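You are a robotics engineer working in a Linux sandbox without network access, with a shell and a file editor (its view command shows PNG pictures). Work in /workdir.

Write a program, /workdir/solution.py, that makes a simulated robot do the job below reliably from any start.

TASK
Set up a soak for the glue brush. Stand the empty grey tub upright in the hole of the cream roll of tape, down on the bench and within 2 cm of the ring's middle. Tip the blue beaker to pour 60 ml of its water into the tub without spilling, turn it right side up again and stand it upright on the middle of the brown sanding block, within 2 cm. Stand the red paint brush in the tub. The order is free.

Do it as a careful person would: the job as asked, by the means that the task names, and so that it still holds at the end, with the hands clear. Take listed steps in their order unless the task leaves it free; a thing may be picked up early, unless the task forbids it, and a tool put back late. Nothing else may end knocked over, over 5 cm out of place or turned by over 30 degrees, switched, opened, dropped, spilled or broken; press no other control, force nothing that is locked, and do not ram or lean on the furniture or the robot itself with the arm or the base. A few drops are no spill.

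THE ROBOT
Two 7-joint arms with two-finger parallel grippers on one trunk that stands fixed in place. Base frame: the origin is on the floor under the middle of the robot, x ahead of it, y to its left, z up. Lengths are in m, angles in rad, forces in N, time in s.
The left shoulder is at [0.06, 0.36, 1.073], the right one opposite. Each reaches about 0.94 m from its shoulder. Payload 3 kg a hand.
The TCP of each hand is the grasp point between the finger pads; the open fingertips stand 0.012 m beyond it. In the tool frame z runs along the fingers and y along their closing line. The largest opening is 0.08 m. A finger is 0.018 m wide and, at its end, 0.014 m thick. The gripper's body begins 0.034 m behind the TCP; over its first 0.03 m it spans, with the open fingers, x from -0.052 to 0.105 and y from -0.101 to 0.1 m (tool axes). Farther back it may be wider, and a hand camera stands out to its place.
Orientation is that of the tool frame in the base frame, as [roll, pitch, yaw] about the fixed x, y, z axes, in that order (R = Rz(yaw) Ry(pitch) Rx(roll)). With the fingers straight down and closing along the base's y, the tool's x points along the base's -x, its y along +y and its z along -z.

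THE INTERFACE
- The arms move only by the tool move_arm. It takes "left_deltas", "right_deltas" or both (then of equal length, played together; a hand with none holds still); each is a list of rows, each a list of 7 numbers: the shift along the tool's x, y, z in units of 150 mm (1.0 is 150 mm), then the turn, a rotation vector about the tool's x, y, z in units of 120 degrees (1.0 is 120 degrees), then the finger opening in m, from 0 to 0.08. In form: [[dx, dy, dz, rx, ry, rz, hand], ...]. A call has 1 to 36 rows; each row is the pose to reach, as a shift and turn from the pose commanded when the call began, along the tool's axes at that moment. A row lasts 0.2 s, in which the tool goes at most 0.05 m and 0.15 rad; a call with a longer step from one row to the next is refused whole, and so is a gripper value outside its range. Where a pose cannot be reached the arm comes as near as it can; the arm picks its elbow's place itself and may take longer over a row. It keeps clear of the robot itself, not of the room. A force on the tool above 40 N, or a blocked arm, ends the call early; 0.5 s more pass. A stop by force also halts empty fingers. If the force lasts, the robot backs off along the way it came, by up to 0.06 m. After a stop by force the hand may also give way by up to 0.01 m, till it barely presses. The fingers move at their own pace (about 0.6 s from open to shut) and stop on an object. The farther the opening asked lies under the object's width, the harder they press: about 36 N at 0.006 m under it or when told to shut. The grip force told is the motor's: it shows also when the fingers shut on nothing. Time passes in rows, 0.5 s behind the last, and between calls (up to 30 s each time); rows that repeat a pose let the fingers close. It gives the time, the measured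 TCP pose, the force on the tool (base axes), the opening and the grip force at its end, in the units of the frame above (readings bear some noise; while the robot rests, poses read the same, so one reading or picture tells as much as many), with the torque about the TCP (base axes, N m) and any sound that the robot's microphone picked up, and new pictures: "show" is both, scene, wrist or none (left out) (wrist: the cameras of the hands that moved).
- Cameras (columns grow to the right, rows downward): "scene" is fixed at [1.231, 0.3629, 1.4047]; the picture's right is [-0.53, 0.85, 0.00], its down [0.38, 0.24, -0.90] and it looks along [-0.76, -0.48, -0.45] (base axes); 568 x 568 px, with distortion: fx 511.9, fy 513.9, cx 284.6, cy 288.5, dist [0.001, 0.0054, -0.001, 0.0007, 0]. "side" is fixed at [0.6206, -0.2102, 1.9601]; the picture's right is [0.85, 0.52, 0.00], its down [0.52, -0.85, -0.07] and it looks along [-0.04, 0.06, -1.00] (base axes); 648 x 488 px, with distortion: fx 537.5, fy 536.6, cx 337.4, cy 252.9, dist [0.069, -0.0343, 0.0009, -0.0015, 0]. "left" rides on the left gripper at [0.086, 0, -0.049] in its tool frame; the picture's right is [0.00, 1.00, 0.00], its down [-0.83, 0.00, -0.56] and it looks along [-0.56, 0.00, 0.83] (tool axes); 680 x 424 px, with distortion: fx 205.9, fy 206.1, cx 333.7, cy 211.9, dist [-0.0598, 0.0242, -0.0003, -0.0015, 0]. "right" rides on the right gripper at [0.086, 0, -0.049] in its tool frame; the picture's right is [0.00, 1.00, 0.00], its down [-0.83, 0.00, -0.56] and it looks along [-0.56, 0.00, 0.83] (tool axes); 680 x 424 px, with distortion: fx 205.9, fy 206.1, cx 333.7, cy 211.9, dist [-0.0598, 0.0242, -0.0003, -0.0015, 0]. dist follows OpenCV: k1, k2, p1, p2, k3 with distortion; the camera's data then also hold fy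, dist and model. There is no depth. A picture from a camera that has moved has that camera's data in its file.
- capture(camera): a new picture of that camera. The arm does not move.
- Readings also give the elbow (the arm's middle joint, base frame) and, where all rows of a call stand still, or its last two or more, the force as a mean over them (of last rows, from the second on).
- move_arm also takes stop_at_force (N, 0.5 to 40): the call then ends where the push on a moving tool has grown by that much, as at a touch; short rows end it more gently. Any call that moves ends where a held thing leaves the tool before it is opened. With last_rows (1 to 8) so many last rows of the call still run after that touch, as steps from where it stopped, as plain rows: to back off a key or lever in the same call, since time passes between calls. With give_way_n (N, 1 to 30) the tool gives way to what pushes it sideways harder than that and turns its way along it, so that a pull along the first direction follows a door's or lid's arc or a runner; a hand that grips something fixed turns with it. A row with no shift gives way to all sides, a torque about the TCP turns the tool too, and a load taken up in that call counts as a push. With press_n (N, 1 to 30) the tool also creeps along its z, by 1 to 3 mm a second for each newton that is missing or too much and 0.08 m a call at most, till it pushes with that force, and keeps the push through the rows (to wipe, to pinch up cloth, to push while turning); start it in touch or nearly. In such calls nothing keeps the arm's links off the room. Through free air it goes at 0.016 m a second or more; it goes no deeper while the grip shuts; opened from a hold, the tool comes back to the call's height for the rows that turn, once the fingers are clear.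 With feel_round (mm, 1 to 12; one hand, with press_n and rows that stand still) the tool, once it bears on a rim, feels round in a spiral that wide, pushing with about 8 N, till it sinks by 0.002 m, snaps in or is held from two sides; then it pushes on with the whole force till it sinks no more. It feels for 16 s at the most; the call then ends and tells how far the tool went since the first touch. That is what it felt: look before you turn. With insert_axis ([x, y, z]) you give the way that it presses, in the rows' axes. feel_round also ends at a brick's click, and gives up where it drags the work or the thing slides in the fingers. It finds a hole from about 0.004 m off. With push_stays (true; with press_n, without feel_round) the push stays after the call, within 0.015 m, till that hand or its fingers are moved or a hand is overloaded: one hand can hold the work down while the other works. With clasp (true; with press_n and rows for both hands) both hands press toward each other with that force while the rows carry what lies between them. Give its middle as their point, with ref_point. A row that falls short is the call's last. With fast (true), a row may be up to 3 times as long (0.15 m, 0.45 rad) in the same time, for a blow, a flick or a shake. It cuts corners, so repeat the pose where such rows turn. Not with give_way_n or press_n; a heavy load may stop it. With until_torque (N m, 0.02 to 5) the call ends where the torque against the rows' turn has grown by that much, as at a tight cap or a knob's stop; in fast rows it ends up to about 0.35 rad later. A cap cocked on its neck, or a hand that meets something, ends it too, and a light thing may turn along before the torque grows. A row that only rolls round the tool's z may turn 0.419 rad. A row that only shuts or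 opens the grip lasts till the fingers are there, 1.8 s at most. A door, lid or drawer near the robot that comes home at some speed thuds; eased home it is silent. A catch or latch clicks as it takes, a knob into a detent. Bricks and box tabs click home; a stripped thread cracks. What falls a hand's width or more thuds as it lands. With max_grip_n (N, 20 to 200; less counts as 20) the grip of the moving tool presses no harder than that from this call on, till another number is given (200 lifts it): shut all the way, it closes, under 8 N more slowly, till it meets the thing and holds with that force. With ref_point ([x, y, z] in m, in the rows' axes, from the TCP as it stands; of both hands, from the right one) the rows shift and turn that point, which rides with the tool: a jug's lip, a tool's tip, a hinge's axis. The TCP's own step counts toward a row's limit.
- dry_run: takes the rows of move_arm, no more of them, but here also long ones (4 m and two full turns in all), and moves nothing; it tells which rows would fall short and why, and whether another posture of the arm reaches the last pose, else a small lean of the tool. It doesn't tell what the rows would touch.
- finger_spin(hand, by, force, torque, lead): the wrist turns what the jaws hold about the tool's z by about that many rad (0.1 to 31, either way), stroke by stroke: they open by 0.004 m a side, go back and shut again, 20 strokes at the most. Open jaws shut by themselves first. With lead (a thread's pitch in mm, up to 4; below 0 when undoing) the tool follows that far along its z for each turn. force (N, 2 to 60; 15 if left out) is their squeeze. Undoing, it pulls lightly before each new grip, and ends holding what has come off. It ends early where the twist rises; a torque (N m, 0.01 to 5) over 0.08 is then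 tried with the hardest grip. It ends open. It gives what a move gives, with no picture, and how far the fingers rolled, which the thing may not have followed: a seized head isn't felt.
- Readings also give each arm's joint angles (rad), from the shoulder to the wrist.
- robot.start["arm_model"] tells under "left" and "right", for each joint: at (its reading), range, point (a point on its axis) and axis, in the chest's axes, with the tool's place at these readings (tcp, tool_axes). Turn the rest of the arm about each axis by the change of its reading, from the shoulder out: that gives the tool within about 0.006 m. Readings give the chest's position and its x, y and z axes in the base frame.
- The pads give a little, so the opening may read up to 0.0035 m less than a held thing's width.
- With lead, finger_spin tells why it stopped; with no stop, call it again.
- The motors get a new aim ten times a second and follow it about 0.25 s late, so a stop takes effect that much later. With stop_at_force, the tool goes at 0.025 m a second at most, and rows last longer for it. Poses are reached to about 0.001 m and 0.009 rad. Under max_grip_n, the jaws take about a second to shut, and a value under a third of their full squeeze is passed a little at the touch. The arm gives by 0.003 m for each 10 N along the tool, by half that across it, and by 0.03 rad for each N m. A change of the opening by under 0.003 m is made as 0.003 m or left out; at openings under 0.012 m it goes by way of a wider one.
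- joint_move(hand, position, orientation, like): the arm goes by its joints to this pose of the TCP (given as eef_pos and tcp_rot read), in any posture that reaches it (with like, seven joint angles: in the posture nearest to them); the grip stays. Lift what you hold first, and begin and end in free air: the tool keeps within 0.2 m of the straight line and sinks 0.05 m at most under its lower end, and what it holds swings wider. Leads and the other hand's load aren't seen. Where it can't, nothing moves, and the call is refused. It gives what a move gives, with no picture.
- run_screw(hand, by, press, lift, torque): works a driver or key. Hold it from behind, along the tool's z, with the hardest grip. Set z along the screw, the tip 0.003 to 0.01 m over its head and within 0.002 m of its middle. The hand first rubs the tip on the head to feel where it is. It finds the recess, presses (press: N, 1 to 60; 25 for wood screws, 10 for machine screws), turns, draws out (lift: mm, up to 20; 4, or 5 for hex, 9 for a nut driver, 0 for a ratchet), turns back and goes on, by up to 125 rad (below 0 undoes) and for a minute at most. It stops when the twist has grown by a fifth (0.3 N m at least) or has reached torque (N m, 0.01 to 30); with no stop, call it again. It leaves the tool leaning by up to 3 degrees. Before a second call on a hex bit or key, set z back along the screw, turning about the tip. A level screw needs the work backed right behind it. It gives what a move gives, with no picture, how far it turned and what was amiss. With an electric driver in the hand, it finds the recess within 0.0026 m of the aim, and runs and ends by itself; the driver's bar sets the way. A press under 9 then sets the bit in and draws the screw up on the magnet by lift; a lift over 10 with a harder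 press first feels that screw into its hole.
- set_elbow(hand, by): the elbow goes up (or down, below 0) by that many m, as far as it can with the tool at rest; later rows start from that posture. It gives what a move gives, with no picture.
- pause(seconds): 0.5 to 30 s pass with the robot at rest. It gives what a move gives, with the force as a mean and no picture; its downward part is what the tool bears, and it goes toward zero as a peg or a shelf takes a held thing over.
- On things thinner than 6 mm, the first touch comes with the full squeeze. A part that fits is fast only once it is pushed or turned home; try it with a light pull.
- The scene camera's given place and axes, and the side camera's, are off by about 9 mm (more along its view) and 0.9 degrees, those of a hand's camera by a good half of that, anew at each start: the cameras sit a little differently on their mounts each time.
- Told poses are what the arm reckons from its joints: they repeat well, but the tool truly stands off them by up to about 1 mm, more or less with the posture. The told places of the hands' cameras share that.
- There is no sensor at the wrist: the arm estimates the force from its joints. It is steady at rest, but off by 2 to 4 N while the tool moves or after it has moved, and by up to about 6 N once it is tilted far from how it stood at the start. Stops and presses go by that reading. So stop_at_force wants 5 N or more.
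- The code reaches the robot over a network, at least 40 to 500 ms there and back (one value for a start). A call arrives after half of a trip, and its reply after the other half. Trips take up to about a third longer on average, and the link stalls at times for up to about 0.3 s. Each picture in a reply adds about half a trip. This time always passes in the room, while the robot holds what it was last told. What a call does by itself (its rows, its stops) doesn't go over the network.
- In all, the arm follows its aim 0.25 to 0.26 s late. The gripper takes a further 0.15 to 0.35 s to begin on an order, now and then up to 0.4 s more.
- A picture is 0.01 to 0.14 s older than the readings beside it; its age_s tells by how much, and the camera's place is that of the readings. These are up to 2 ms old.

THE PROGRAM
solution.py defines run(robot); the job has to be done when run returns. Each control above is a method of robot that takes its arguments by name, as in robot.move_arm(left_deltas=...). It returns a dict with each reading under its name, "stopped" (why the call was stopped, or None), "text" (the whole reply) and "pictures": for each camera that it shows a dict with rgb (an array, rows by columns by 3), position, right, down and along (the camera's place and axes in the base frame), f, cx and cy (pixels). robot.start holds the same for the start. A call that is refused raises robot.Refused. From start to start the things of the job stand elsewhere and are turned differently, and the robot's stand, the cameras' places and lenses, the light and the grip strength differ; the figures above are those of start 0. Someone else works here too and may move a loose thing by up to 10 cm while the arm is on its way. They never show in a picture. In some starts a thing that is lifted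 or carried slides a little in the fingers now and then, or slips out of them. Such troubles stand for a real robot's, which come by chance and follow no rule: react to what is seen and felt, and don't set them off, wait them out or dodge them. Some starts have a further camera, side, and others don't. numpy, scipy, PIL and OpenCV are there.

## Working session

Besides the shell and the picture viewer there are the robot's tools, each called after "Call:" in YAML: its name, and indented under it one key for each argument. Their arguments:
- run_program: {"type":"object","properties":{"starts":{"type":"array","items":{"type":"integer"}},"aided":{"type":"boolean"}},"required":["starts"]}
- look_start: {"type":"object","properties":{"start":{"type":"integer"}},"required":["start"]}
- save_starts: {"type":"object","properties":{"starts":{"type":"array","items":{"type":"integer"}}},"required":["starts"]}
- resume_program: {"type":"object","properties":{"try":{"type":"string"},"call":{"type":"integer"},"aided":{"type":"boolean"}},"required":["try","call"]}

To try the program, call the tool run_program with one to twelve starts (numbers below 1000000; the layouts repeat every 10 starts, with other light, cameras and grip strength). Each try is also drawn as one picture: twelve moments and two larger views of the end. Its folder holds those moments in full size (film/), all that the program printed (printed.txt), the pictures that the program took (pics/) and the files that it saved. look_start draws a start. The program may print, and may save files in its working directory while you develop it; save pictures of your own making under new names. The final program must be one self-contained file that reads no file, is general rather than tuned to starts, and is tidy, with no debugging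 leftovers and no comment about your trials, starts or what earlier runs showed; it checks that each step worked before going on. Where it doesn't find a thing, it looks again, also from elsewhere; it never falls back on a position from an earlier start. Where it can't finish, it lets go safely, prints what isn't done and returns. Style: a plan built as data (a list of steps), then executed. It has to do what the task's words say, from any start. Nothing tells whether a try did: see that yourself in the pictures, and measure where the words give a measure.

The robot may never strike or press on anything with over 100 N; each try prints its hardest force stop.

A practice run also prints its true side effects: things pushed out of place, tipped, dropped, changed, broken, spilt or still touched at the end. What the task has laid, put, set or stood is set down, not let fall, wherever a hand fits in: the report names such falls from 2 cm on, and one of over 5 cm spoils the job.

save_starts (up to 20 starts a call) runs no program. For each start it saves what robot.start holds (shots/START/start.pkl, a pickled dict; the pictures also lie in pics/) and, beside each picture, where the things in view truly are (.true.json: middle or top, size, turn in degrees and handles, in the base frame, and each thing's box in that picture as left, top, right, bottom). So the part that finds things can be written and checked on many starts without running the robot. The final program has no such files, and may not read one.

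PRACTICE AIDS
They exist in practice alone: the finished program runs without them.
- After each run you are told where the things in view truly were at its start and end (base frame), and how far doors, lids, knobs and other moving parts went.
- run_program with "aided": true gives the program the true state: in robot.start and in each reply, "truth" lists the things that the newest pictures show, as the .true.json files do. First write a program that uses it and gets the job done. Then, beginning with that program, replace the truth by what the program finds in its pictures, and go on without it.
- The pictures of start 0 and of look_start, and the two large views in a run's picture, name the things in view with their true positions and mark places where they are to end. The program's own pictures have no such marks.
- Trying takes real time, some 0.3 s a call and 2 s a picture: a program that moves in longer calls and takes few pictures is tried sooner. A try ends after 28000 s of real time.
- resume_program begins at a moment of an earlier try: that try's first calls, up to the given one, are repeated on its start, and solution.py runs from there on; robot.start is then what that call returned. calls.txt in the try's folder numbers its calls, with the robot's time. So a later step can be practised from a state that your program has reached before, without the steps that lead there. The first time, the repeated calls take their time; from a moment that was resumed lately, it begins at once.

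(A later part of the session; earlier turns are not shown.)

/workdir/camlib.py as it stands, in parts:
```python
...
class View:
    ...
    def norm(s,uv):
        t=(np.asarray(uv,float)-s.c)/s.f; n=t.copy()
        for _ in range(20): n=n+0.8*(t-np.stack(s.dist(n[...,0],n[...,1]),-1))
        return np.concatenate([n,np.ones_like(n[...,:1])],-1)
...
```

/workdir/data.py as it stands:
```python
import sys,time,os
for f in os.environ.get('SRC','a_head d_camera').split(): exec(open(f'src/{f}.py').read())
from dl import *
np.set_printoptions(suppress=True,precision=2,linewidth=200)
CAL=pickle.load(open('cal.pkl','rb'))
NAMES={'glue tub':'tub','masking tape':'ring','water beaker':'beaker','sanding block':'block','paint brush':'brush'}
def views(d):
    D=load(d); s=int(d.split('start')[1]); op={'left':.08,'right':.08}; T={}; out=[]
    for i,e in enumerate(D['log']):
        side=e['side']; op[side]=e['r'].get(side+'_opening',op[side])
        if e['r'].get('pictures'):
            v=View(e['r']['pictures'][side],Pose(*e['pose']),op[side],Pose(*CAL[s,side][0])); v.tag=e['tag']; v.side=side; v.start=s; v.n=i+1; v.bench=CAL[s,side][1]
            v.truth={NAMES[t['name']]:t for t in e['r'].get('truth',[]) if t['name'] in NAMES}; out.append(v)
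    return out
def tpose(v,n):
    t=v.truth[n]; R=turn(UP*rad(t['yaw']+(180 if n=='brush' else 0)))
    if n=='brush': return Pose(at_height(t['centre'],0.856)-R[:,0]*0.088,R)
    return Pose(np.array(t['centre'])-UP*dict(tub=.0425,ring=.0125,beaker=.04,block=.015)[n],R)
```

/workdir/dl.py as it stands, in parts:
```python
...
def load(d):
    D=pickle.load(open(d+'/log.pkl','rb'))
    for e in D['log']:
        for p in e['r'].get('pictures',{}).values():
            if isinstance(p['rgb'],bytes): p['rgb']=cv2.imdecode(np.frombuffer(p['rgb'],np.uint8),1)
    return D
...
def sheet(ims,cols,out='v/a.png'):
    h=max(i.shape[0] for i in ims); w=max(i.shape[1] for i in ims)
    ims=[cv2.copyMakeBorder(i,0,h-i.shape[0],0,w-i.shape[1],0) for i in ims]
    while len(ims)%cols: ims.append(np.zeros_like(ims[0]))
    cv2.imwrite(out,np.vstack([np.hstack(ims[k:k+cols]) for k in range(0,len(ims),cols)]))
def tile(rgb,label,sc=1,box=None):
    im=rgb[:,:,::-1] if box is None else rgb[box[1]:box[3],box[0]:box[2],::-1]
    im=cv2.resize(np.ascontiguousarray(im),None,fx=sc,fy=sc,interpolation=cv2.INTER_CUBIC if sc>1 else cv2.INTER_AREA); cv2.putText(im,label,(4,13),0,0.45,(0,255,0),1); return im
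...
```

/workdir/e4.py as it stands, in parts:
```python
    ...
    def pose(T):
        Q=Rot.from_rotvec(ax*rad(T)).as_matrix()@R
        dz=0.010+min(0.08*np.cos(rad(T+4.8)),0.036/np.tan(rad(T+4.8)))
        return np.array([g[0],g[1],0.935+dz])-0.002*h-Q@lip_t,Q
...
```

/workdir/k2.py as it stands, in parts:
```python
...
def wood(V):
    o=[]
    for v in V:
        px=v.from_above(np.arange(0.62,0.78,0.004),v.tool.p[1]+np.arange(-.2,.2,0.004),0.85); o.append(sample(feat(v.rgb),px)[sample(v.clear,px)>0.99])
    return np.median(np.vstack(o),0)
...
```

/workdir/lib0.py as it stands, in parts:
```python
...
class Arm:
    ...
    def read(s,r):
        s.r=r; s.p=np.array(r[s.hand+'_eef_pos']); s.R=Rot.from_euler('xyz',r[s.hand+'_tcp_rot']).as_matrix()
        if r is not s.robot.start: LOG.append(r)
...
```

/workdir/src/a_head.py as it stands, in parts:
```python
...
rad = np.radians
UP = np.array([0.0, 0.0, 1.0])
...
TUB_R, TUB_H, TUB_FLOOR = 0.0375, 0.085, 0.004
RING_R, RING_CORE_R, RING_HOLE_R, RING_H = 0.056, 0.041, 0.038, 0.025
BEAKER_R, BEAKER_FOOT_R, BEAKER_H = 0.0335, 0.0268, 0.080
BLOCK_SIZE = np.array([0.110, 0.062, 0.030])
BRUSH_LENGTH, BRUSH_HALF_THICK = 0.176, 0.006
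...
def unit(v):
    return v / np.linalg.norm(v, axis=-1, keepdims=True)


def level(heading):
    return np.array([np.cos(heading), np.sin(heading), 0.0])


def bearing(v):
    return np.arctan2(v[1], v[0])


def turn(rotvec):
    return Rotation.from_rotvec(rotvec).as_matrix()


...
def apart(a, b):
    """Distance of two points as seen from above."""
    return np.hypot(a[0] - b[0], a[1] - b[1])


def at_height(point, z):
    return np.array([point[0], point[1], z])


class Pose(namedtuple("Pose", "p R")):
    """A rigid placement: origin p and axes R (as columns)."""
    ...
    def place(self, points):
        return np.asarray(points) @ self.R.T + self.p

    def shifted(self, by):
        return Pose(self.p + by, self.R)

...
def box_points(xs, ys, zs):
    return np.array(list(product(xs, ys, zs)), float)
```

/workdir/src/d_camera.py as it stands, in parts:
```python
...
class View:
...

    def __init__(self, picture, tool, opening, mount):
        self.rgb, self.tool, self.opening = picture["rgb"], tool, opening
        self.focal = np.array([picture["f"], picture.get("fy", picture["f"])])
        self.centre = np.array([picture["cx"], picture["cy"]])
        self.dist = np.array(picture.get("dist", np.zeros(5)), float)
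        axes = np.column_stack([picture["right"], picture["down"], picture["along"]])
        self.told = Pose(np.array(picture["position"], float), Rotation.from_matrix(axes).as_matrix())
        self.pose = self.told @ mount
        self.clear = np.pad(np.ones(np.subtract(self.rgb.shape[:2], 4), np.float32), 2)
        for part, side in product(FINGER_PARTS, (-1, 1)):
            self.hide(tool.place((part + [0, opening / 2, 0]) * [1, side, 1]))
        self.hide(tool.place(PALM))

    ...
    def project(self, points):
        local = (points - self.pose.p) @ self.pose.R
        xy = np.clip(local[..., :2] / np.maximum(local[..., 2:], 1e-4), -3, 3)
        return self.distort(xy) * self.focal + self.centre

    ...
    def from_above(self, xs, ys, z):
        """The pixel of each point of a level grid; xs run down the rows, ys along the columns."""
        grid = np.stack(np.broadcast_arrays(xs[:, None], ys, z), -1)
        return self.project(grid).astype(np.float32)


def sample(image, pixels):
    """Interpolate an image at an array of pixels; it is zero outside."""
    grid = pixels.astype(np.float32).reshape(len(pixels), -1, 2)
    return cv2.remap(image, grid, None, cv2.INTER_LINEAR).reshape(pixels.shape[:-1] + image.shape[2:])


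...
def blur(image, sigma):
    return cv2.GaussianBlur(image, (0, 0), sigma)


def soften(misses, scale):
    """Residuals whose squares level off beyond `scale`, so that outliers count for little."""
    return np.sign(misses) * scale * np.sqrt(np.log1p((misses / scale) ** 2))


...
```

View /workdir/v/a.png

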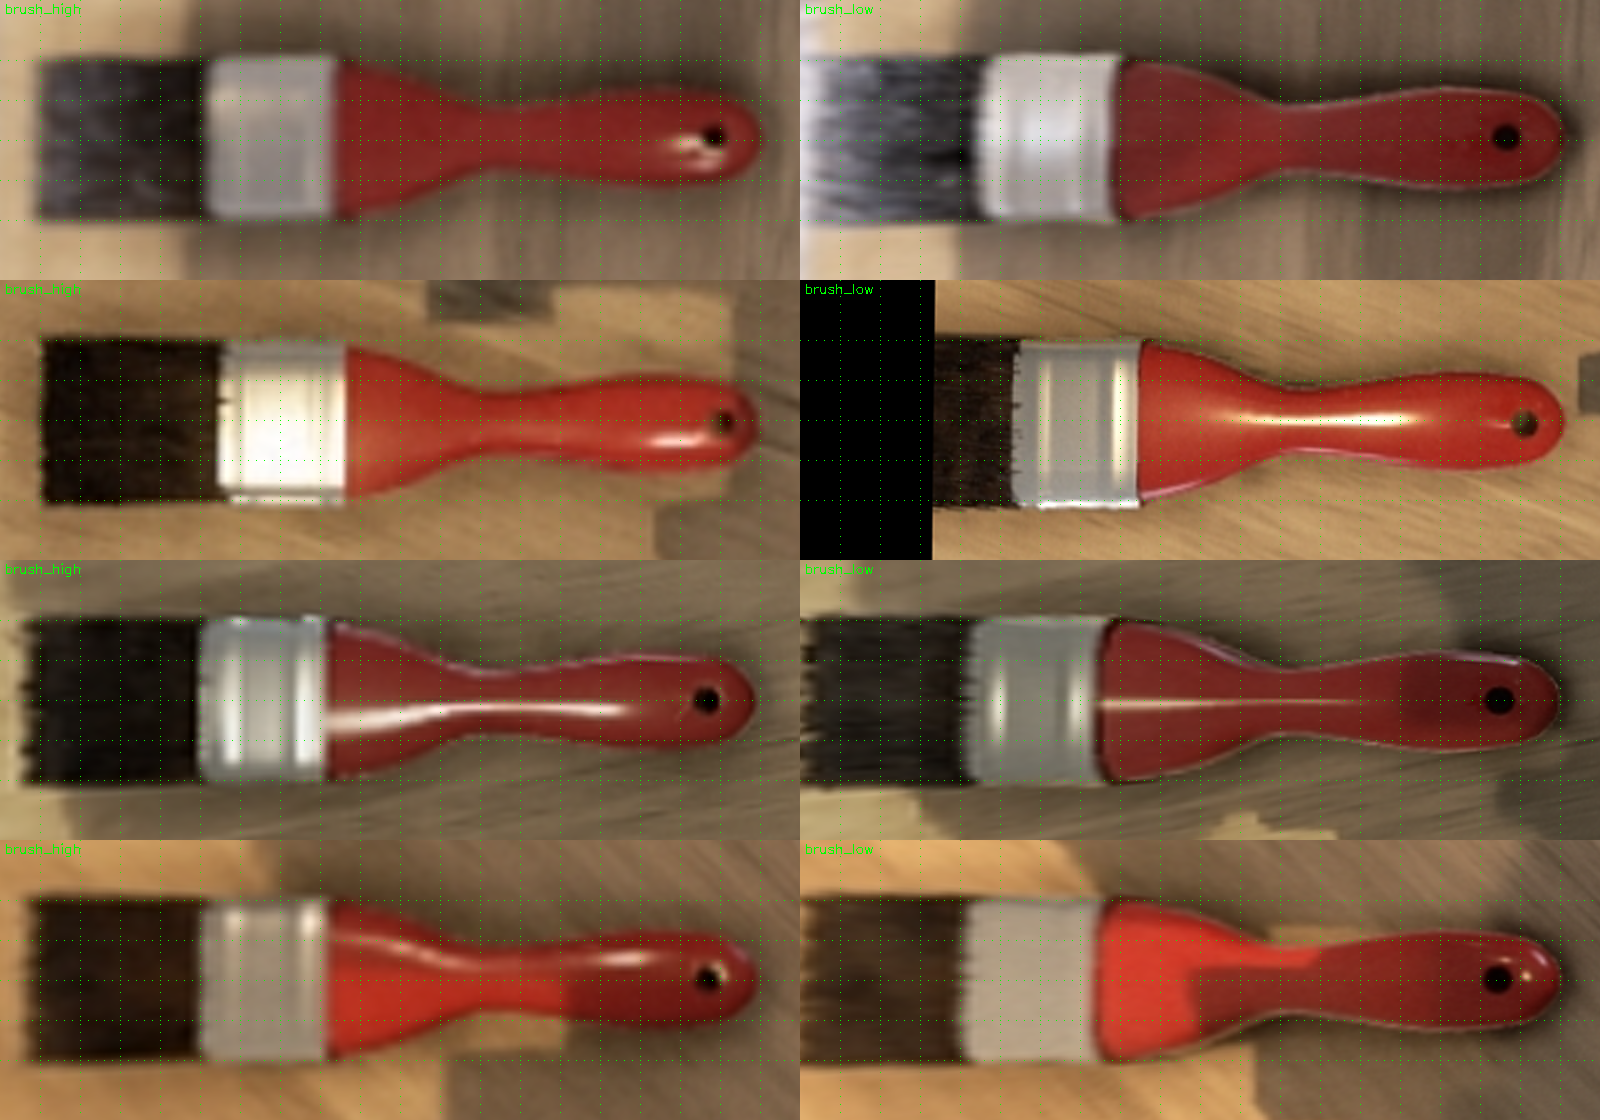

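```bash
cd /workdir && cat > src/e_find.py <<'E'


# ---------------------------------------------------------------- finding things

# Ranges of brightness, red over blue and green over both, as logarithms relative to the bench's wood.
COLOURS = {
    "grey": [(-1.8, 0.8), (-0.60, -0.20), (-0.08, 0.02)],
    "teal": [(-1.5, 0.3), (-1.30, -0.42), (-0.06, 0.10)],
    "cream": [(0.05, 0.8), (-0.24, -0.10), (-0.01, 0.07)],
    "cork": [(-0.9, 0.3), (0.28, 0.70), (0.01, 0.12)],
    "red": [(-1.3, 0.2), (0.45, 1.40), (-0.70, -0.28)],
    "black": [(-3.0, -1.0), (-0.50, 0.40), (-0.20, 0.05)],
}
COLOUR_SLACK = np.array([0.25, 0.09, 0.04], np.float32)
EDGE_WEIGHTS = np.array([1.0, 2.0, 2.0], np.float32)

Part = namedtuple("Part", "colour points")
Shape = namedtuple("Shape", "parts headings")
Fit = namedtuple("Fit", "x support seen")


def hoops(*sections, count=48):
    """Points on level circles, each given as (height, radius)."""
    round_ = np.array([level(a) for a in np.linspace(0, 2 * np.pi, count, endpoint=False)])
    return np.vstack([round_ * radius + UP * z for z, radius in sections])


def ribs(*sections):
    """Points on ellipses across the x axis, each given as (x, half width, half thickness)."""
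    return np.vstack([np.roll(hoops((x, 1), count=12) * [width, thick, 1], 1, axis=1)
                      for x, width, thick in sections])


SHAPES = {
    "tub": Shape([Part("grey", hoops((0, TUB_R - 0.002), (0.003, TUB_R), (TUB_H, TUB_R)))], [0]),
    "ring": Shape([Part("cream", hoops((0, RING_R), (RING_H, RING_R))),
                   Part(None, hoops((RING_H, RING_CORE_R)))], [0]),
    "beaker": Shape([Part("teal", hoops((0, BEAKER_FOOT_R), (BEAKER_H, BEAKER_R)))], [0]),
    "block": Shape([Part("cork", box_points([-0.5, 0.5], [-0.5, 0.5], [0, 1]) * BLOCK_SIZE)],
                   rad(np.arange(0, 180, 6))),
    "brush": Shape([Part(colour, ribs(*sections) + UP * BRUSH_HALF_THICK) for colour, sections in [
        ("black", [(0.001, 0.021, 0.005), (0.044, 0.021, 0.007)]),
        ("grey", [(0.044, 0.0205, 0.007), (0.0755, 0.0205, 0.007)]),
        ("red", [(0.0755, 0.0195, 0.006), (0.088, 0.017, 0.006), (0.110, 0.008, 0.005)]),
        ("red", [(0.110, 0.008, 0.005), (0.150, 0.0122, 0.006), (0.166, 0.0112, 0.006),
                 (0.175, 0.0075, 0.005), (0.1795, 0.001, 0.001)])]], rad(np.arange(0, 360, 6))),
}


def tones_of(rgb):
    r, g, b = cv2.split(np.log(blur(rgb.astype(np.float32), 0.6) + 6))
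    return cv2.merge([(r + g + b) / 3, r - b, g - (r + b) / 2])


def wood_tone(views, bench):
    """The usual tone of the bench's front strip, by which all colours are judged."""
    tones = []
    for view in views:
        pixels = view.from_above(np.arange(0.62, 0.78, 0.004), view.tool.p[1] + np.arange(-0.2, 0.2, 0.004), bench)
        tones.append(sample(tones_of(view.rgb), pixels)[sample(view.clear, pixels) > 0.99])
    return np.median(np.vstack(tones), axis=0)


def likeness(tones, colour):
    low, high = np.array(COLOURS[colour], np.float32).T
    return np.exp(-(((tones - np.clip(tones, low, high)) / COLOUR_SLACK) ** 2).sum(-1))


def plan_view(views, xs, ys, z, colours):
    """Maps of a level plane, merged over the views: two of the edges' direction, then one per colour."""
    total, weights = 0, 1e-3
    for view in views:
        pixels = view.from_above(xs, ys, z)
        tones = sample(view.tones, pixels)
        along_x, along_y = np.gradient(blur(tones * EDGE_WEIGHTS, 0.8), axis=(0, 1))
        xx, yy, xy = (along_x ** 2).sum(2), (along_y ** 2).sum(2), (along_x * along_y).sum(2)
        maps = [(xx - yy) / (xx + yy + 0.002), 2 * xy / (xx + yy + 0.002)] + [likeness(tones, c) for c in colours]
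        aside = np.hypot(xs[:, None] - view.pose.p[0], ys - view.pose.p[1]) / (view.pose.p[2] - z)
        weight = cv2.erode(sample(view.clear, pixels), np.ones((5, 5))) / (1 + aside ** 2) ** 2
        total, weights = total + weight * np.array(maps), weights + weight
    unseen = np.array([0, 0] + [0.3] * len(colours))[:, None, None]
    return ((total + 1e-3 * unseen) / weights).astype(np.float32)


def stencils(shape, heading, cell, colours):
    """What plan_view would show of the shape; its origin lies in the middle."""
    half = int(max(np.abs(part.points[:, :2]).max() for part in shape.parts) * 1.2 / cell) + 3
    owner = np.zeros((2 * half + 1,) * 2, np.uint8)
    for part in shape.parts:
        cells = (part.points @ turn(UP * heading).T)[:, 1::-1] / cell + half
        number = colours.index(part.colour) + 1 if part.colour else 0
        cv2.fillConvexPoly(owner, cv2.convexHull(np.round(cells * 16).astype(np.int32)), number, shift=4)
    areas = [(owner == k + 1).astype(np.float32) for k in range(len(colours))]
    along_x, along_y = np.gradient(blur(np.sum(areas, axis=0), 0.8))
    edges = np.array([along_x ** 2 - along_y ** 2, 2 * along_x * along_y]) / (along_x ** 2 + along_y ** 2).sum()
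    return [*edges] + [area / area.sum() for area in areas]


def search(views, shape, floor, low, high, count=3):
    """The likeliest poses of a shape that stands on `floor`, between two corners of the bench."""
    cell, colours = 0.002, list(dict.fromkeys(part.colour for part in shape.parts if part.colour))
    xs, ys = np.arange(low[0], high[0], cell), np.arange(low[1], high[1], cell)
    maps = plan_view(views, xs, ys, floor + shape.parts[0].points[:, 2].max(), colours)
    best, headings = np.zeros(maps.shape[1:]), np.zeros(maps.shape[1:])
    for heading in shape.headings:
        match = [cv2.filter2D(layer, -1, stencil, borderType=cv2.BORDER_CONSTANT)
                 for layer, stencil in zip(maps, stencils(shape, heading, cell, colours))]
        score = (0.1 + match[0] + match[1]) * np.mean(match[2:], axis=0) * np.min(match[2:], axis=0).clip(0) ** 0.3
        headings[score > best], best = heading, np.maximum(best, score)
    rows, columns = np.nonzero(best == ndimage.maximum_filter(best, 15))
    order = np.argsort(-best[rows, columns])[:count]
    return [(best[i, j], Pose(np.array([xs[i], ys[j], floor]), turn(UP * headings[i, j])))
            for i, j in zip(rows[order], columns[order])]


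def outline(view, points):
    """Spots along the outline of a convex body: two corner numbers and the share of the second."""
    local = (points - view.pose.p) @ view.pose.R
    flat = np.clip(local[:, :2] / np.maximum(local[:, 2:], 1e-3), -3, 3) * view.focal
    hull = cv2.convexHull(flat.astype(np.float32), returnPoints=False)[:, 0]
    lengths = np.r_[0, np.cumsum(np.linalg.norm(flat[np.roll(hull, -1)] - flat[hull], axis=1))]
    marks = np.interp(np.arange(1, lengths[-1], 2.5), lengths, np.arange(len(lengths)))
    index = marks.astype(int)
    return hull[index], np.roll(hull, -1)[index], (marks - index)[:, None]


def steps_across(view, pixels, normals, reach, colour):
    """Offsets along the normals to the nearest good edge, and how clear it is (0 to 1).

    Far searches go by where the colour ends, near ones by any change in the picture.
    """
    offsets = np.arange(-reach - 1.5, reach + 1.6, 0.5)
    line = pixels[:, None] + normals[:, None] * offsets[:, None]
    tones = sample(view.tones, line)
    slope = np.linalg.norm(np.gradient(tones * EDGE_WEIGHTS, 0.5, axis=1), axis=2)
    if reach < 3:
        signal = np.linalg.norm(np.gradient(sample(view.smooth, line), axis=1), axis=2)
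    elif colour:
        inside = likeness(tones, colour)
        signal = np.sqrt(slope) * (0.02 - ndimage.gaussian_filter1d(inside, 3, axis=1, order=1)).clip(0)
    else:
        signal = slope
    peaks = (signal[:, 1:-1] >= signal[:, :-2]) & (signal[:, 1:-1] > signal[:, 2:])
    best = 1 + np.argmax(peaks * signal[:, 1:-1] * np.exp(-(offsets[1:-1] / reach) ** 2 / 2), axis=1)
    rows = np.arange(len(line))
    before, top, after = signal[rows, best - 1], signal[rows, best], signal[rows, best + 1]
    fraction = np.clip(0.25 * (after - before) / (2 * top - before - after + 1e-9), -0.25, 0.25)
    return offsets[best] + fraction, peaks[rows, best - 1] * np.clip(slope[rows, best] / 0.05 - 0.3, 0, 1)


def fit(view, model, spread, reaches, x=None):
    """Fit the outlines of `model(x)`, a list of convex parts, to the picture's edges.

    `spread` tells how far each number of x is expected to lie from zero.
    """
    x = np.zeros(len(spread)) if x is None else x
    for reach in reaches:
        parts = model(x)
        spots = [outline(view, part.points) for part in parts]

        def trace(x, ahead=0.0):
            return view.project(np.vstack([part.points[a] + (share + ahead) * (part.points[b] - part.points[a])
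                                           for part, (a, b, share) in zip(model(x), spots)]))

        pixels = trace(x)
        normals = unit((trace(x, 0.01) - pixels)[:, ::-1] * [1, -1] + 1e-12)
        borders = np.cumsum([len(a) for a, _, _ in spots])[:-1]
        offsets, weights = np.hstack([
            steps_across(view, p, n, reach, part.colour)
            for part, p, n in zip(parts, np.split(pixels, borders), np.split(normals, borders))])
        seen = sample(view.clear, pixels) > 0.99
        weights *= seen * (sample(view.clear, pixels + normals * offsets[:, None]) > 0.99)

        def misses(x):
            gaps = ((trace(x) - pixels) * normals).sum(1) - offsets
            return np.r_[weights * soften(gaps, 0.25 * reach), 0.5 * reach * x / spread]

        x = least_squares(misses, x, x_scale=spread, max_nfev=12, xtol=1e-4).x
    close = np.abs(((trace(x) - pixels) * normals).sum(1) - offsets) < 1.0
    return Fit(x, (weights * close).sum() / max(1, seen.sum()), seen.mean())


def moved(pose, x):
    """The pose shifted by x[:3] and turned about its origin by the rotation vector x[3:6]."""
    return Pose(pose.p + x[:3], turn(x[3:6]) @ pose.R)


def placed(shape, pose):
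    return [Part(part.colour, pose.place(part.points)) for part in shape.parts]


def settle(view, shape, pose):
    """Refine the pose of a thing that stands on a level top; gives the pose and the fit."""
    spread = np.array([0.01, 0.01, 0.0004, 1e-5, 1e-5, 0.1 if len(shape.headings) > 1 else 1e-5])
    reach = max(3.0, 0.004 * view.focal[0] / np.linalg.norm(pose.p - view.pose.p))
    result = fit(view, lambda x: placed(shape, moved(pose, x)), spread, [reach, 3, 2, 1.5])
    return moved(pose, result.x), result
E
python3 - <<'E'
p='/workdir/src/d_camera.py'; s=open(p).read()
s=s.replace("def __init__(self, picture, tool, opening, mount):","def __init__(self, picture, tool, opening, mount, wood):")
s=s.replace('''        self.clear = np.pad''','''        self.smooth = blur(self.rgb.astype(np.float32), 0.6)
        r, g, b = cv2.split(np.log(self.smooth + 6))
        self.tones = cv2.merge([(r + g + b) / 3, r - b, g - (r + b) / 2]) - np.float32(wood)
        self.clear = np.pad''')
open(p,'w').write(s)
p='/workdir/src/e_find.py'; s=open(p).read()
a=s.index('def tones_of'); b=s.index('def wood_tone'); s=s[:a]+s[b:]
s=s.replace("sample(tones_of(view.rgb), pixels)","sample(view.tones, pixels)")
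open(p,'w').write(s)
p='/workdir/data.py'; s=open(p).read()
s=s.replace("'a_head d_camera'","'a_head d_camera e_find'").replace("Pose(*CAL[s,side][0]));","Pose(*CAL[s,side][0]),WOOD[s,side]);").replace("NAMES=","WOOD=pickle.load(open('wood.pkl','rb'))\nNAMES=")
s=s.replace("at_height(t['centre'],0.856)","at_height(t['centre'],0.85)")
s+='''
def draw(v,parts,box=None,sc=2,label='',pad=25):
    px=np.vstack([v.project(p.points) for p in parts])
    if box is None:
        c=(px.min(0)+px.max(0))/2; h=max(np.ptp(px,axis=0).max()/2+pad,30); sc=150/h; o=c-h
    M=np.array([[sc,0,-o[0]*sc],[0,sc,-o[1]*sc]]); im=cv2.warpAffine((v.rgb*(0.6+0.4*v.clear[...,None])).astype(np.uint8),M,(300,300),flags=cv2.INTER_CUBIC)
    for p in parts:
        a,b,s=outline(v,p.points)
        for q in v.project(p.points[a]+s*(p.points[b]-p.points[a]))[::2]: cv2.circle(im,tuple(np.round((q-o)*sc*8).astype(int).tolist()),4,(0,255,0),-1,cv2.LINE_AA,3)
    return tile(im,label)
'''
open(p,'w').write(s)
E
cat > f1.py <<'E'
from data import *
ims=[]
for d in sorted(glob.glob('runs/010_start*')):
    A=views(d); V=[v for v in A if v.tag in('cal0','cal1','cal2','cal3','cal4')]; line=d[-2:]
    for n,sh in SHAPES.items():
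        T=[tpose(v,n) for v in A if n in v.truth][0]; t=time.time()
        C=search(V,sh,0.85,(0.42,-0.75),(1.0,0.6)); t=time.time()-t
        v=min([v for v in V if (sample(v.clear,v.project(C[0][1].place(np.vstack([p.points for p in sh.parts]))))>.99).mean()>.9],key=lambda v:np.linalg.norm(v.pose.p-C[0][1].p))
        P,r=settle(v,sh,C[0][1])
        line+=f" |{n} {C[0][0]:.2f} {C[1][0]:.2f} e{apart(C[0][1].p,T.p)*1000:.1f}>{apart(P.p,T.p)*1000:.1f} s{r.support:.2f} {t:.1f}s"
        if len(ims)<25: ims.append(draw(v,placed(sh,P),label=n))
    print(line)
sheet(ims,5)
E
python3 f1.py
```

```text
t0 |tub 0.66 0.38 e0.0>0.7 s0.82 0.3s |ring 0.87 0.10 e1.0>0.3 s0.75 0.4s |beaker 0.80 0.26 e1.4>0.5 s0.91 0.3s |block 0.77 0.06 e1.4>0.4 s0.75 1.0s |brush 0.68 0.05 e2.4>0.6 s0.57 2.3s
t1 |tub 0.75 0.37 e1.0>1.4 s0.84 0.3s |ring 0.91 0.11 e0.0>0.8 s0.87 0.3s |beaker 0.76 0.24 e1.0>0.9 s0.88 0.3s |block 0.77 0.02 e1.0>0.4 s0.85 1.0s |brush 0.65 0.04 e4.8>2.0 s0.75 2.5s
12 |tub 0.85 0.40 e2.0>1.9 s0.71 0.3s |ring 0.85 0.11 e1.4>0.6 s0.91 0.3s |beaker 0.82 0.28 e1.4>0.4 s0.95 0.3s |block 0.72 0.04 e2.2>1.7 s0.60 1.0s |brush 0.62 0.05 e0.8>4.1 s0.65 2.4s
t3 |tub 0.69 0.38 e1.0>0.3 s0.89 0.3s |ring 0.84 0.11 e1.4>0.7 s0.74 0.3s |beaker 0.79 0.23 e1.4>0.9 s0.88 0.3s |block 0.74 0.03 e1.0>1.1 s0.70 1.0s |brush 0.60 0.07 e4.7>2.7 s0.69 2.5s
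t4 |tub 0.74 0.37 e1.0>0.2 s0.87 0.3s |ring 0.89 0.16 e1.4>0.8 s0.84 0.3s |beaker 0.78 0.21 e0.0>1.3 s0.90 0.3s |block 0.76 0.02 e3.6>1.4 s0.55 1.0s |brush 0.64 0.07 e3.9>1.9 s0.81 2.4s
t5 |tub 0.79 0.38 e1.4>1.2 s0.72 0.3s |ring 0.88 0.11 e1.0>0.5 s0.69 0.3s |beaker 0.71 0.10 e1.4>0.3 s0.90 0.3s |block 0.77 0.04 e4.1>0.6 s0.75 1.0s |brush 0.53 0.02 e3.4>1.2 s0.78 2.4s
t6 |tub 0.86 0.37 e1.0>1.5 s0.75 0.3s |ring 0.87 0.11 e1.0>0.3 s0.68 0.3s |beaker 0.77 0.21 e0.0>1.8 s0.98 0.3s |block 0.79 0.04 e1.0>0.5 s0.51 1.0s |brush 0.56 0.07 e3.0>0.9 s0.80 2.4s
t7 |tub 0.75 0.36 e1.0>1.1 s0.78 0.3s |ring 0.87 0.08 e0.0>0.9 s0.88 0.3s |beaker 0.69 0.22 e0.0>2.3 s0.80 0.3s |block 0.76 0.03 e2.2>0.5 s0.45 1.0s |brush 0.64 0.07 e0.7>1.2 s0.80 2.4s
t8 |tub 0.78 0.35 e1.0>1.5 s0.94 0.3s |ring 0.86 0.09 e1.0>0.8 s0.85 0.3s |beaker 0.83 0.20 e1.0>0.8 s0.89 0.3s |block 0.79 0.05 e1.4>0.8 s0.58 1.0s |brush 0.61 0.10 e3.0>1.2 s0.78 2.4s
t9 |tub 0.75 0.35 e0.0>1.6 s0.85 0.3s |ring 0.84 0.13 e0.0>1.7 s0.85 0.3s |beaker 0.73 0.24 e2.2>1.3 s0.82 0.3s |block 0.66 0.03 e2.2>2.3 s0.62 1.0s |brush 0.66 0.10 e4.3>1.4 s0.78 2.4s
```

View /workdir/v/a.png

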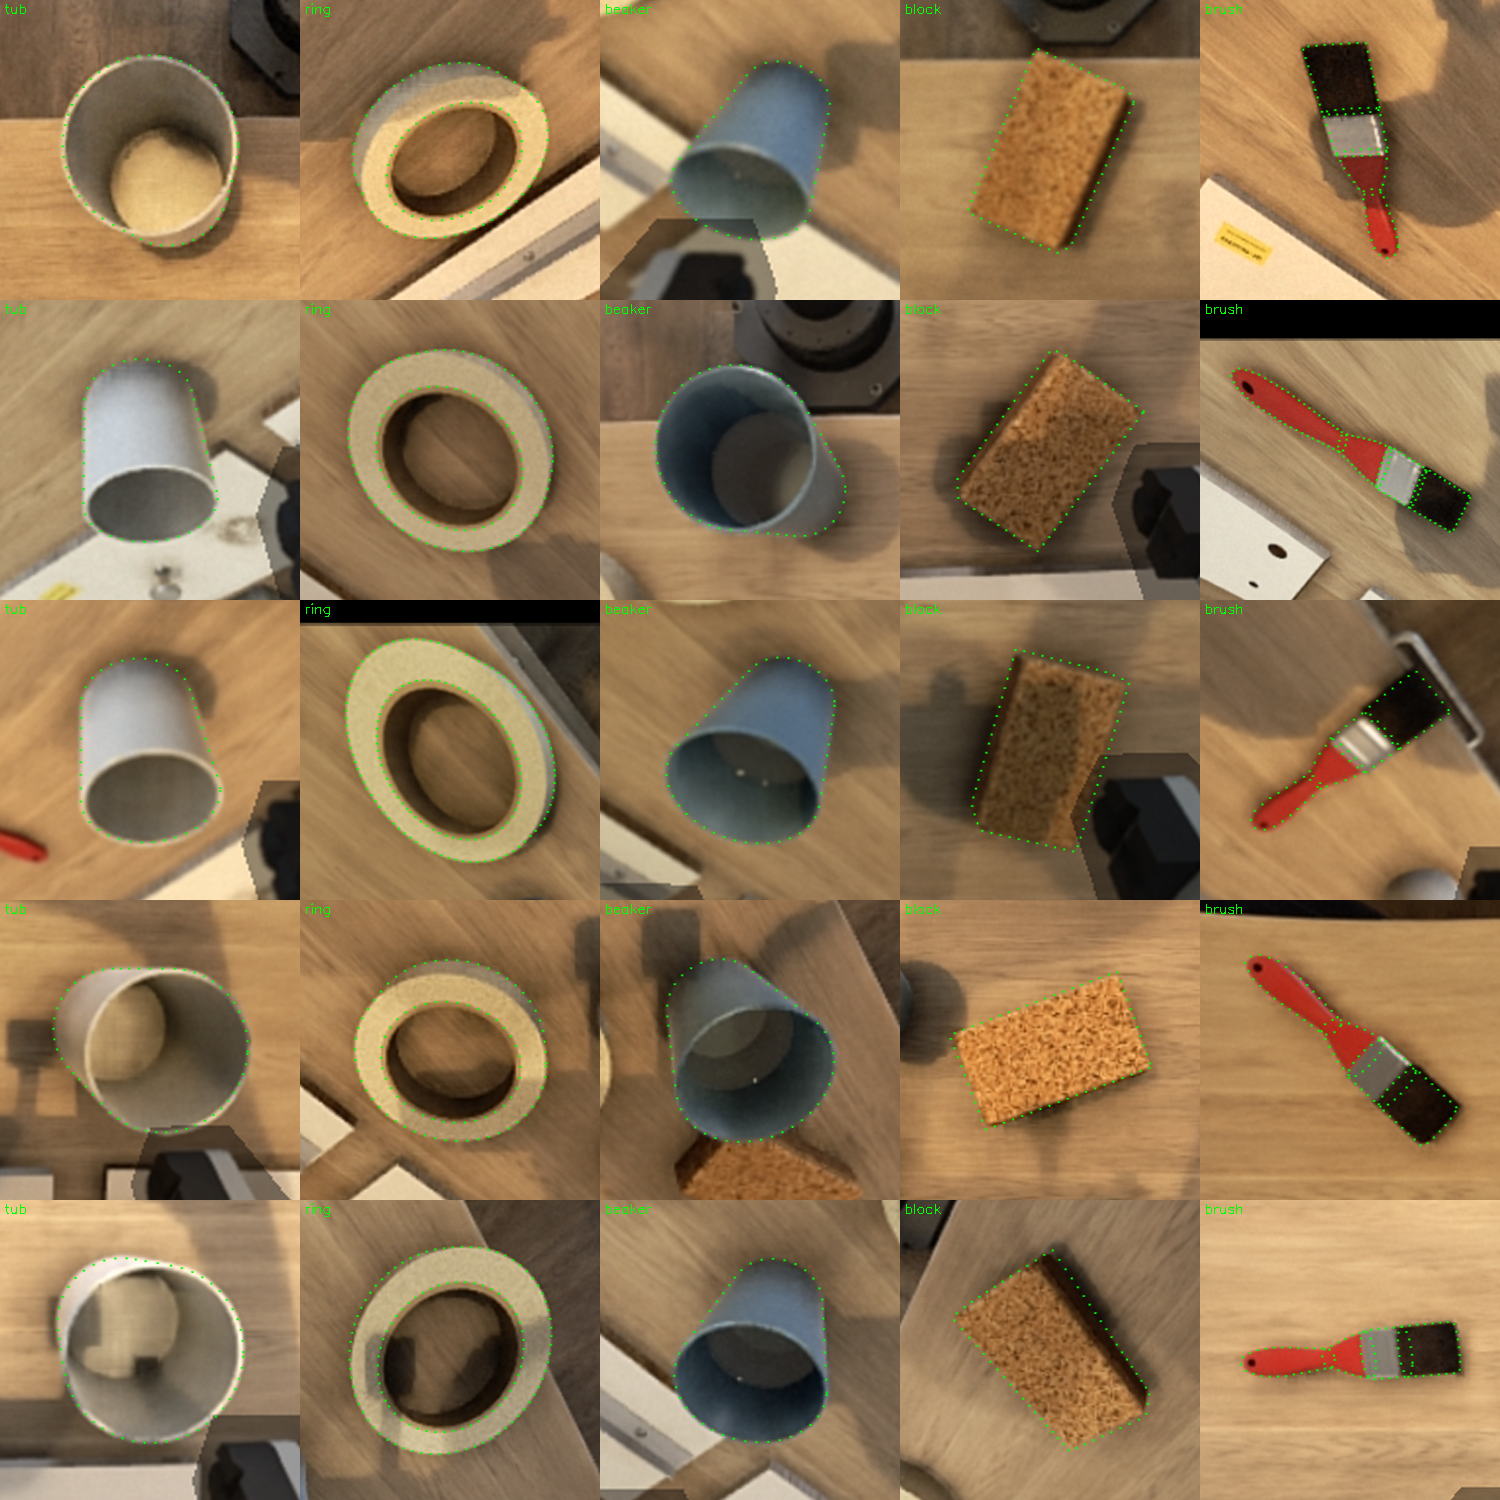

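```bash
cd /workdir && cat > f2.py <<'E'
from data import *
JOBS=dict(tub=['tub_high','tub_mid','tub_low','tub_held'],ring=['ring','tub_high','tub_mid'],beaker=['beaker_high','beaker_mid','beaker_low','beaker_open','beaker_done'],block=['beaker_high'],brush=['brush_high','brush_low','brush_held'])
R={}; ims=[]
for d in sorted(glob.glob('runs/00[78]_start*')):
    for v in views(d):
        for n,tags in JOBS.items():
            if v.tag in tags and n in v.truth:
                T=tpose(v,n); sh=SHAPES[n]; fl=v.bench+round((T.p[2]-0.85)/0.03)*0.03
                C=search([v],sh,fl,T.p-0.17,T.p+0.17) if n!='brush' else search([v],sh,fl,T.p-0.28,T.p+0.28)
                if not C: print('none',d,v.tag,n); continue
                P,r=settle(v,sh,C[0][1]); e=(P.p-T.p)*[1,1,0]@turn(UP*bearing(v.tool.R[:,0]))*1000
                R.setdefault((n,v.tag),[]).append([C[0][0],C[1][0] if len(C)>1 else 0,apart(C[0][1].p,T.p)*1000,e[0],e[1],r.support,r.seen])
                if v.start in (0,5,12) and (n,v.tag) in (('tub','tub_low'),('tub','tub_held'),('beaker','beaker_mid'),('beaker','beaker_low'),('brush','brush_low')): ims.append(draw(v,placed(sh,P),label=v.tag))
for k,a in R.items():
    a=np.array(a); print(k,len(a),'score min %.2f 2nd max %.2f coarse max %.1f'%(a[:,0].min(),a[:,1].max(),a[:,2].max()),'ex %.1f±%.1f ey %.1f±%.1f'%(a[:,3].mean(),a[:,3].std(),a[:,4].mean(),a[:,4].std()),'support min %.2f seen min %.2f'%(a[:,5].min(),a[:,6].min()))
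sheet(ims,5)
E
python3 f2.py
```

```text
('ring', 'ring') 9 score min 0.55 2nd max 0.11 coarse max 2.0 ex 0.1±0.3 ey -0.1±0.3 support min 0.75 seen min 1.00
('tub', 'tub_high') 10 score min 0.74 2nd max 0.39 coarse max 2.8 ex 0.6±1.1 ey -0.1±0.7 support min 0.64 seen min 1.00
('ring', 'tub_high') 9 score min 0.18 2nd max 0.09 coarse max 2.0 ex -0.1±0.4 ey -0.3±0.8 support min 0.55 seen min 0.45
('tub', 'tub_mid') 10 score min 0.79 2nd max 0.39 coarse max 2.0 ex 0.9±0.6 ey 0.1±0.3 support min 0.71 seen min 1.00
('ring', 'tub_mid') 9 score min 0.10 2nd max 0.09 coarse max 2.0 ex -0.2±0.6 ey -0.3±0.8 support min 0.62 seen min 0.26
('tub', 'tub_low') 10 score min 0.77 2nd max 0.44 coarse max 2.0 ex 1.0±0.4 ey -0.0±0.3 support min 0.72 seen min 1.00
('tub', 'tub_held') 10 score min 0.12 2nd max 0.15 coarse max 83.5 ex 17.3±16.9 ey 3.6±26.5 support min 0.18 seen min 0.51
('beaker', 'beaker_high') 10 score min 0.64 2nd max 0.14 coarse max 2.8 ex -0.4±0.7 ey 0.9±1.2 support min 0.80 seen min 1.00
('block', 'beaker_high') 10 score min 0.02 2nd max 0.12 coarse max 172.0 ex 54.4±50.8 ey 12.2±53.2 support min 0.18 seen min 0.07
('beaker', 'beaker_mid') 10 score min 0.69 2nd max 0.22 coarse max 2.8 ex -0.0±0.7 ey 0.9±1.4 support min 0.83 seen min 1.00
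('beaker', 'beaker_low') 10 score min 0.72 2nd max 0.26 coarse max 2.8 ex -0.0±0.6 ey 0.8±1.4 support min 0.81 seen min 1.00
('beaker', 'beaker_open') 10 score min 0.25 2nd max 0.30 coarse max 131.5 ex 21.3±42.3 ey -2.9±35.2 support min 0.27 seen min 0.45
('beaker', 'beaker_done') 9 score min 0.64 2nd max 0.13 coarse max 2.8 ex -0.3±0.8 ey 0.8±1.2 support min 0.85 seen min 1.00
('brush', 'brush_high') 9 score min 0.52 2nd max 0.17 coarse max 5.7 ex 0.3±1.0 ey -0.1±0.4 support min 0.77 seen min 1.00
('brush', 'brush_low') 9 score min 0.17 2nd max 0.19 coarse max 8.5 ex 0.1±1.7 ey -0.2±1.7 support min 0.47 seen min 0.82
('brush', 'brush_held') 9 score min 0.05 2nd max 0.09 coarse max 244.1 ex 83.4±83.0 ey -8.8±60.4 support min 0.11 seen min 0.39
```

View /workdir/v/a.png

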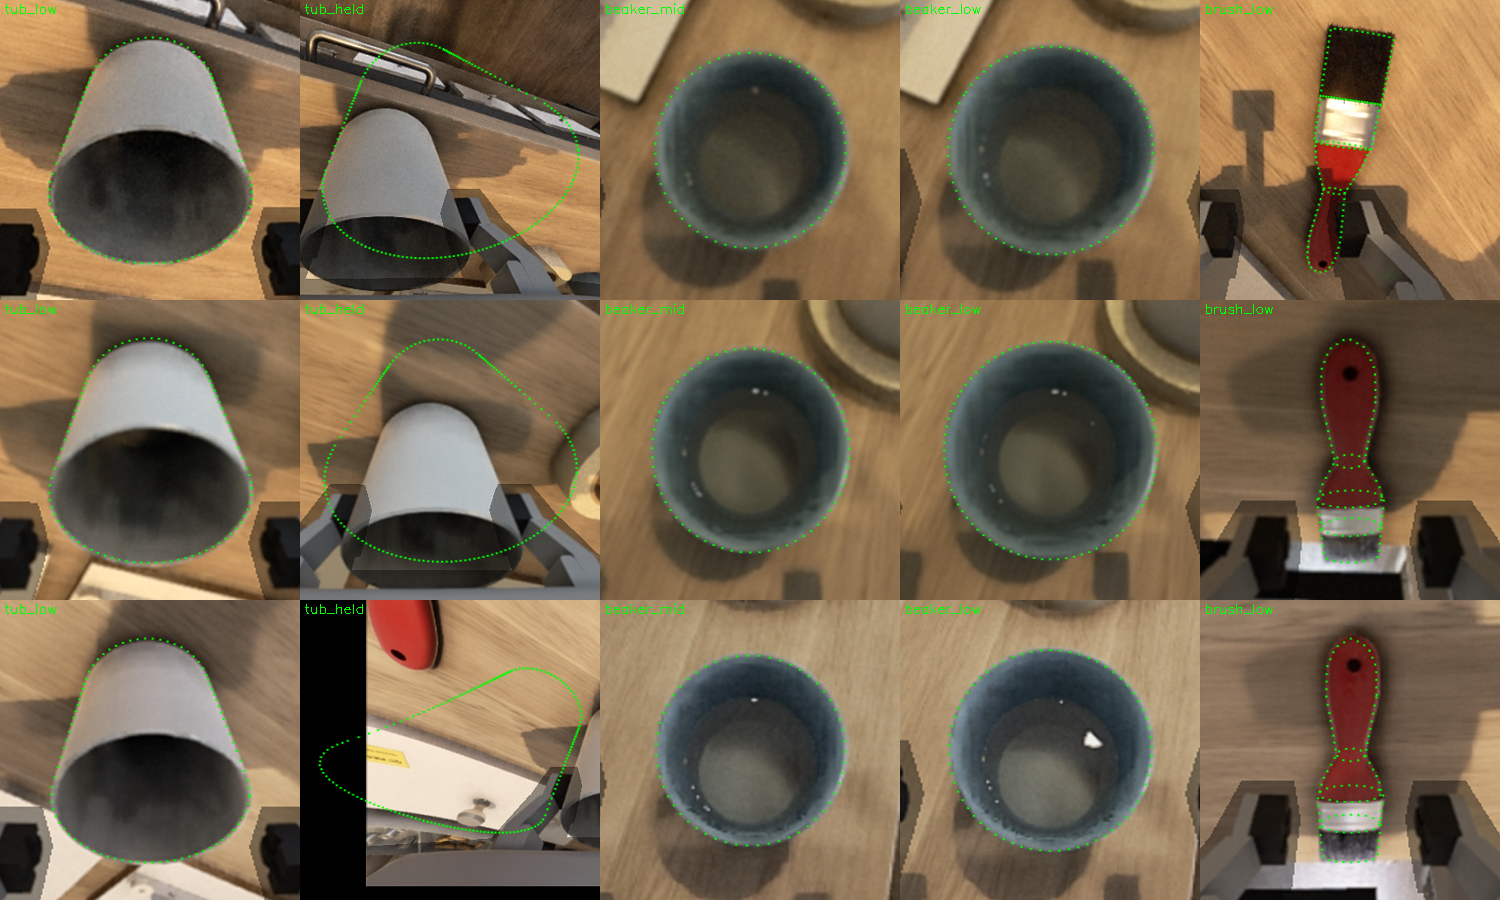

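```bash
cd /workdir && cat > f3.py <<'E'
from data import *
M=dict(tub=(['tub_mid','tub_low','tub_high'],lambda q:[Part('grey',hoops((0,TUB_R-0.002+q[0]),(0.003,TUB_R+q[0]),(TUB_H,TUB_R+q[1])))]),
 beaker=(['beaker_mid','beaker_low','beaker_high','beaker_done','cal2','cal3','cal0'],lambda q:[Part('teal',hoops((0,BEAKER_FOOT_R+q[0]),(BEAKER_H,BEAKER_R+q[1])))]),
 ring=(['ring','cal3','cal4'],lambda q:[Part('cream',hoops((0,RING_R+q[0]),(RING_H,RING_R+q[0]))),Part(None,hoops((RING_H,RING_CORE_R+q[1])))]),
 block=(['cal2','cal0'],lambda q:[Part('cork',box_points([-.5,.5],[-.5,.5],[0,1])*(BLOCK_SIZE+[q[0],q[1],0]))]))
R={}; ims=[]
for d in sorted(glob.glob('runs/00[78]_start*')+glob.glob('runs/010_start*')):
    for v in views(d):
        for n,(tags,mk) in M.items():
            if v.tag in tags and n in v.truth:
                T=tpose(v,n)
                if apart(T.p,v.pose.p)>0.22: continue
                T=Pose(at_height(T.p,v.bench+round((T.p[2]-0.85)/0.03)*0.03),T.R); P,r=settle(v,SHAPES[n],T)
                if r.seen<0.9: continue
                mod=lambda x:[Part(p.colour,P.shifted(x[:3]).place(p.points)) for p in mk(x[3:])]
                r=fit(v,mod,np.array([.01,.01,.0001,.01,.01]),[2.9,2,1.5,1.5]); e=(P.p+r.x[:3]-T.p)*[1,1,0]@turn(UP*bearing(v.tool.R[:,0]))
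                R.setdefault((n,v.tag),[]).append(np.r_[e[:2],r.x[3:]]*1000)
                if v.tag=='tub_low' and len(ims)<4:
                    c=v.project(P.p+UP*0.003).astype(int); ims.append(tile(v.rgb,'',6,(c[0]-60,c[1]-45,c[0]+60,c[1]+25)))
for k,a in R.items(): print(k,len(a),np.median(a,0),np.std(a,0))
sheet(ims,2)
E
python3 f3.py
```

```text
('ring', 'ring') 9 [ 0.17 -0.03  0.06 -0.1 ] [0.31 0.34 0.03 0.13]
('tub', 'tub_high') 10 [-0.07  0.28  0.53 -1.37] [1.33 0.47 0.96 0.99]
('tub', 'tub_mid') 10 [ 1.06  0.08 -0.5   0.28] [0.47 0.27 0.2  0.12]
('tub', 'tub_low') 10 [ 0.91  0.05 -0.07  0.19] [0.42 0.25 0.25 0.13]
('beaker', 'beaker_high') 10 [-0.41  1.18  0.   -0.14] [0.76 1.15 0.   0.11]
('beaker', 'beaker_mid') 10 [-0.14  1.17  0.    0.03] [0.7  1.26 0.   0.18]
('beaker', 'beaker_low') 10 [-0.12  1.16  0.    0.05] [0.62 1.38 0.   0.07]
('beaker', 'beaker_done') 9 [-0.33  1.23  0.    0.02] [0.79 1.21 0.   0.13]
('block', 'cal0') 7 [-0.31 -0.43 -1.8  -3.22] [1.72 0.97 1.88 1.57]
('block', 'cal2') 7 [ 0.42  0.22 -2.67 -1.72] [0.66 1.01 1.24 0.84]
('ring', 'cal3') 16 [ 0.02 -0.07  0.05 -0.32] [0.65 0.47 0.11 1.41]
('ring', 'cal4') 20 [-0.06 -0.3   0.1  -2.73] [0.57 0.67 0.15 0.2 ]
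('beaker', 'cal0') 4 [-0.92 -0.25  0.56 -0.82] [1.   0.4  0.61 0.53]
('beaker', 'cal2') 8 [ 0.17 -0.48  0.28 -0.4 ] [1.16 0.93 0.44 0.4 ]
('beaker', 'cal3') 7 [-0.71  0.31  0.71 -0.48] [0.86 0.57 0.24 0.45]
```

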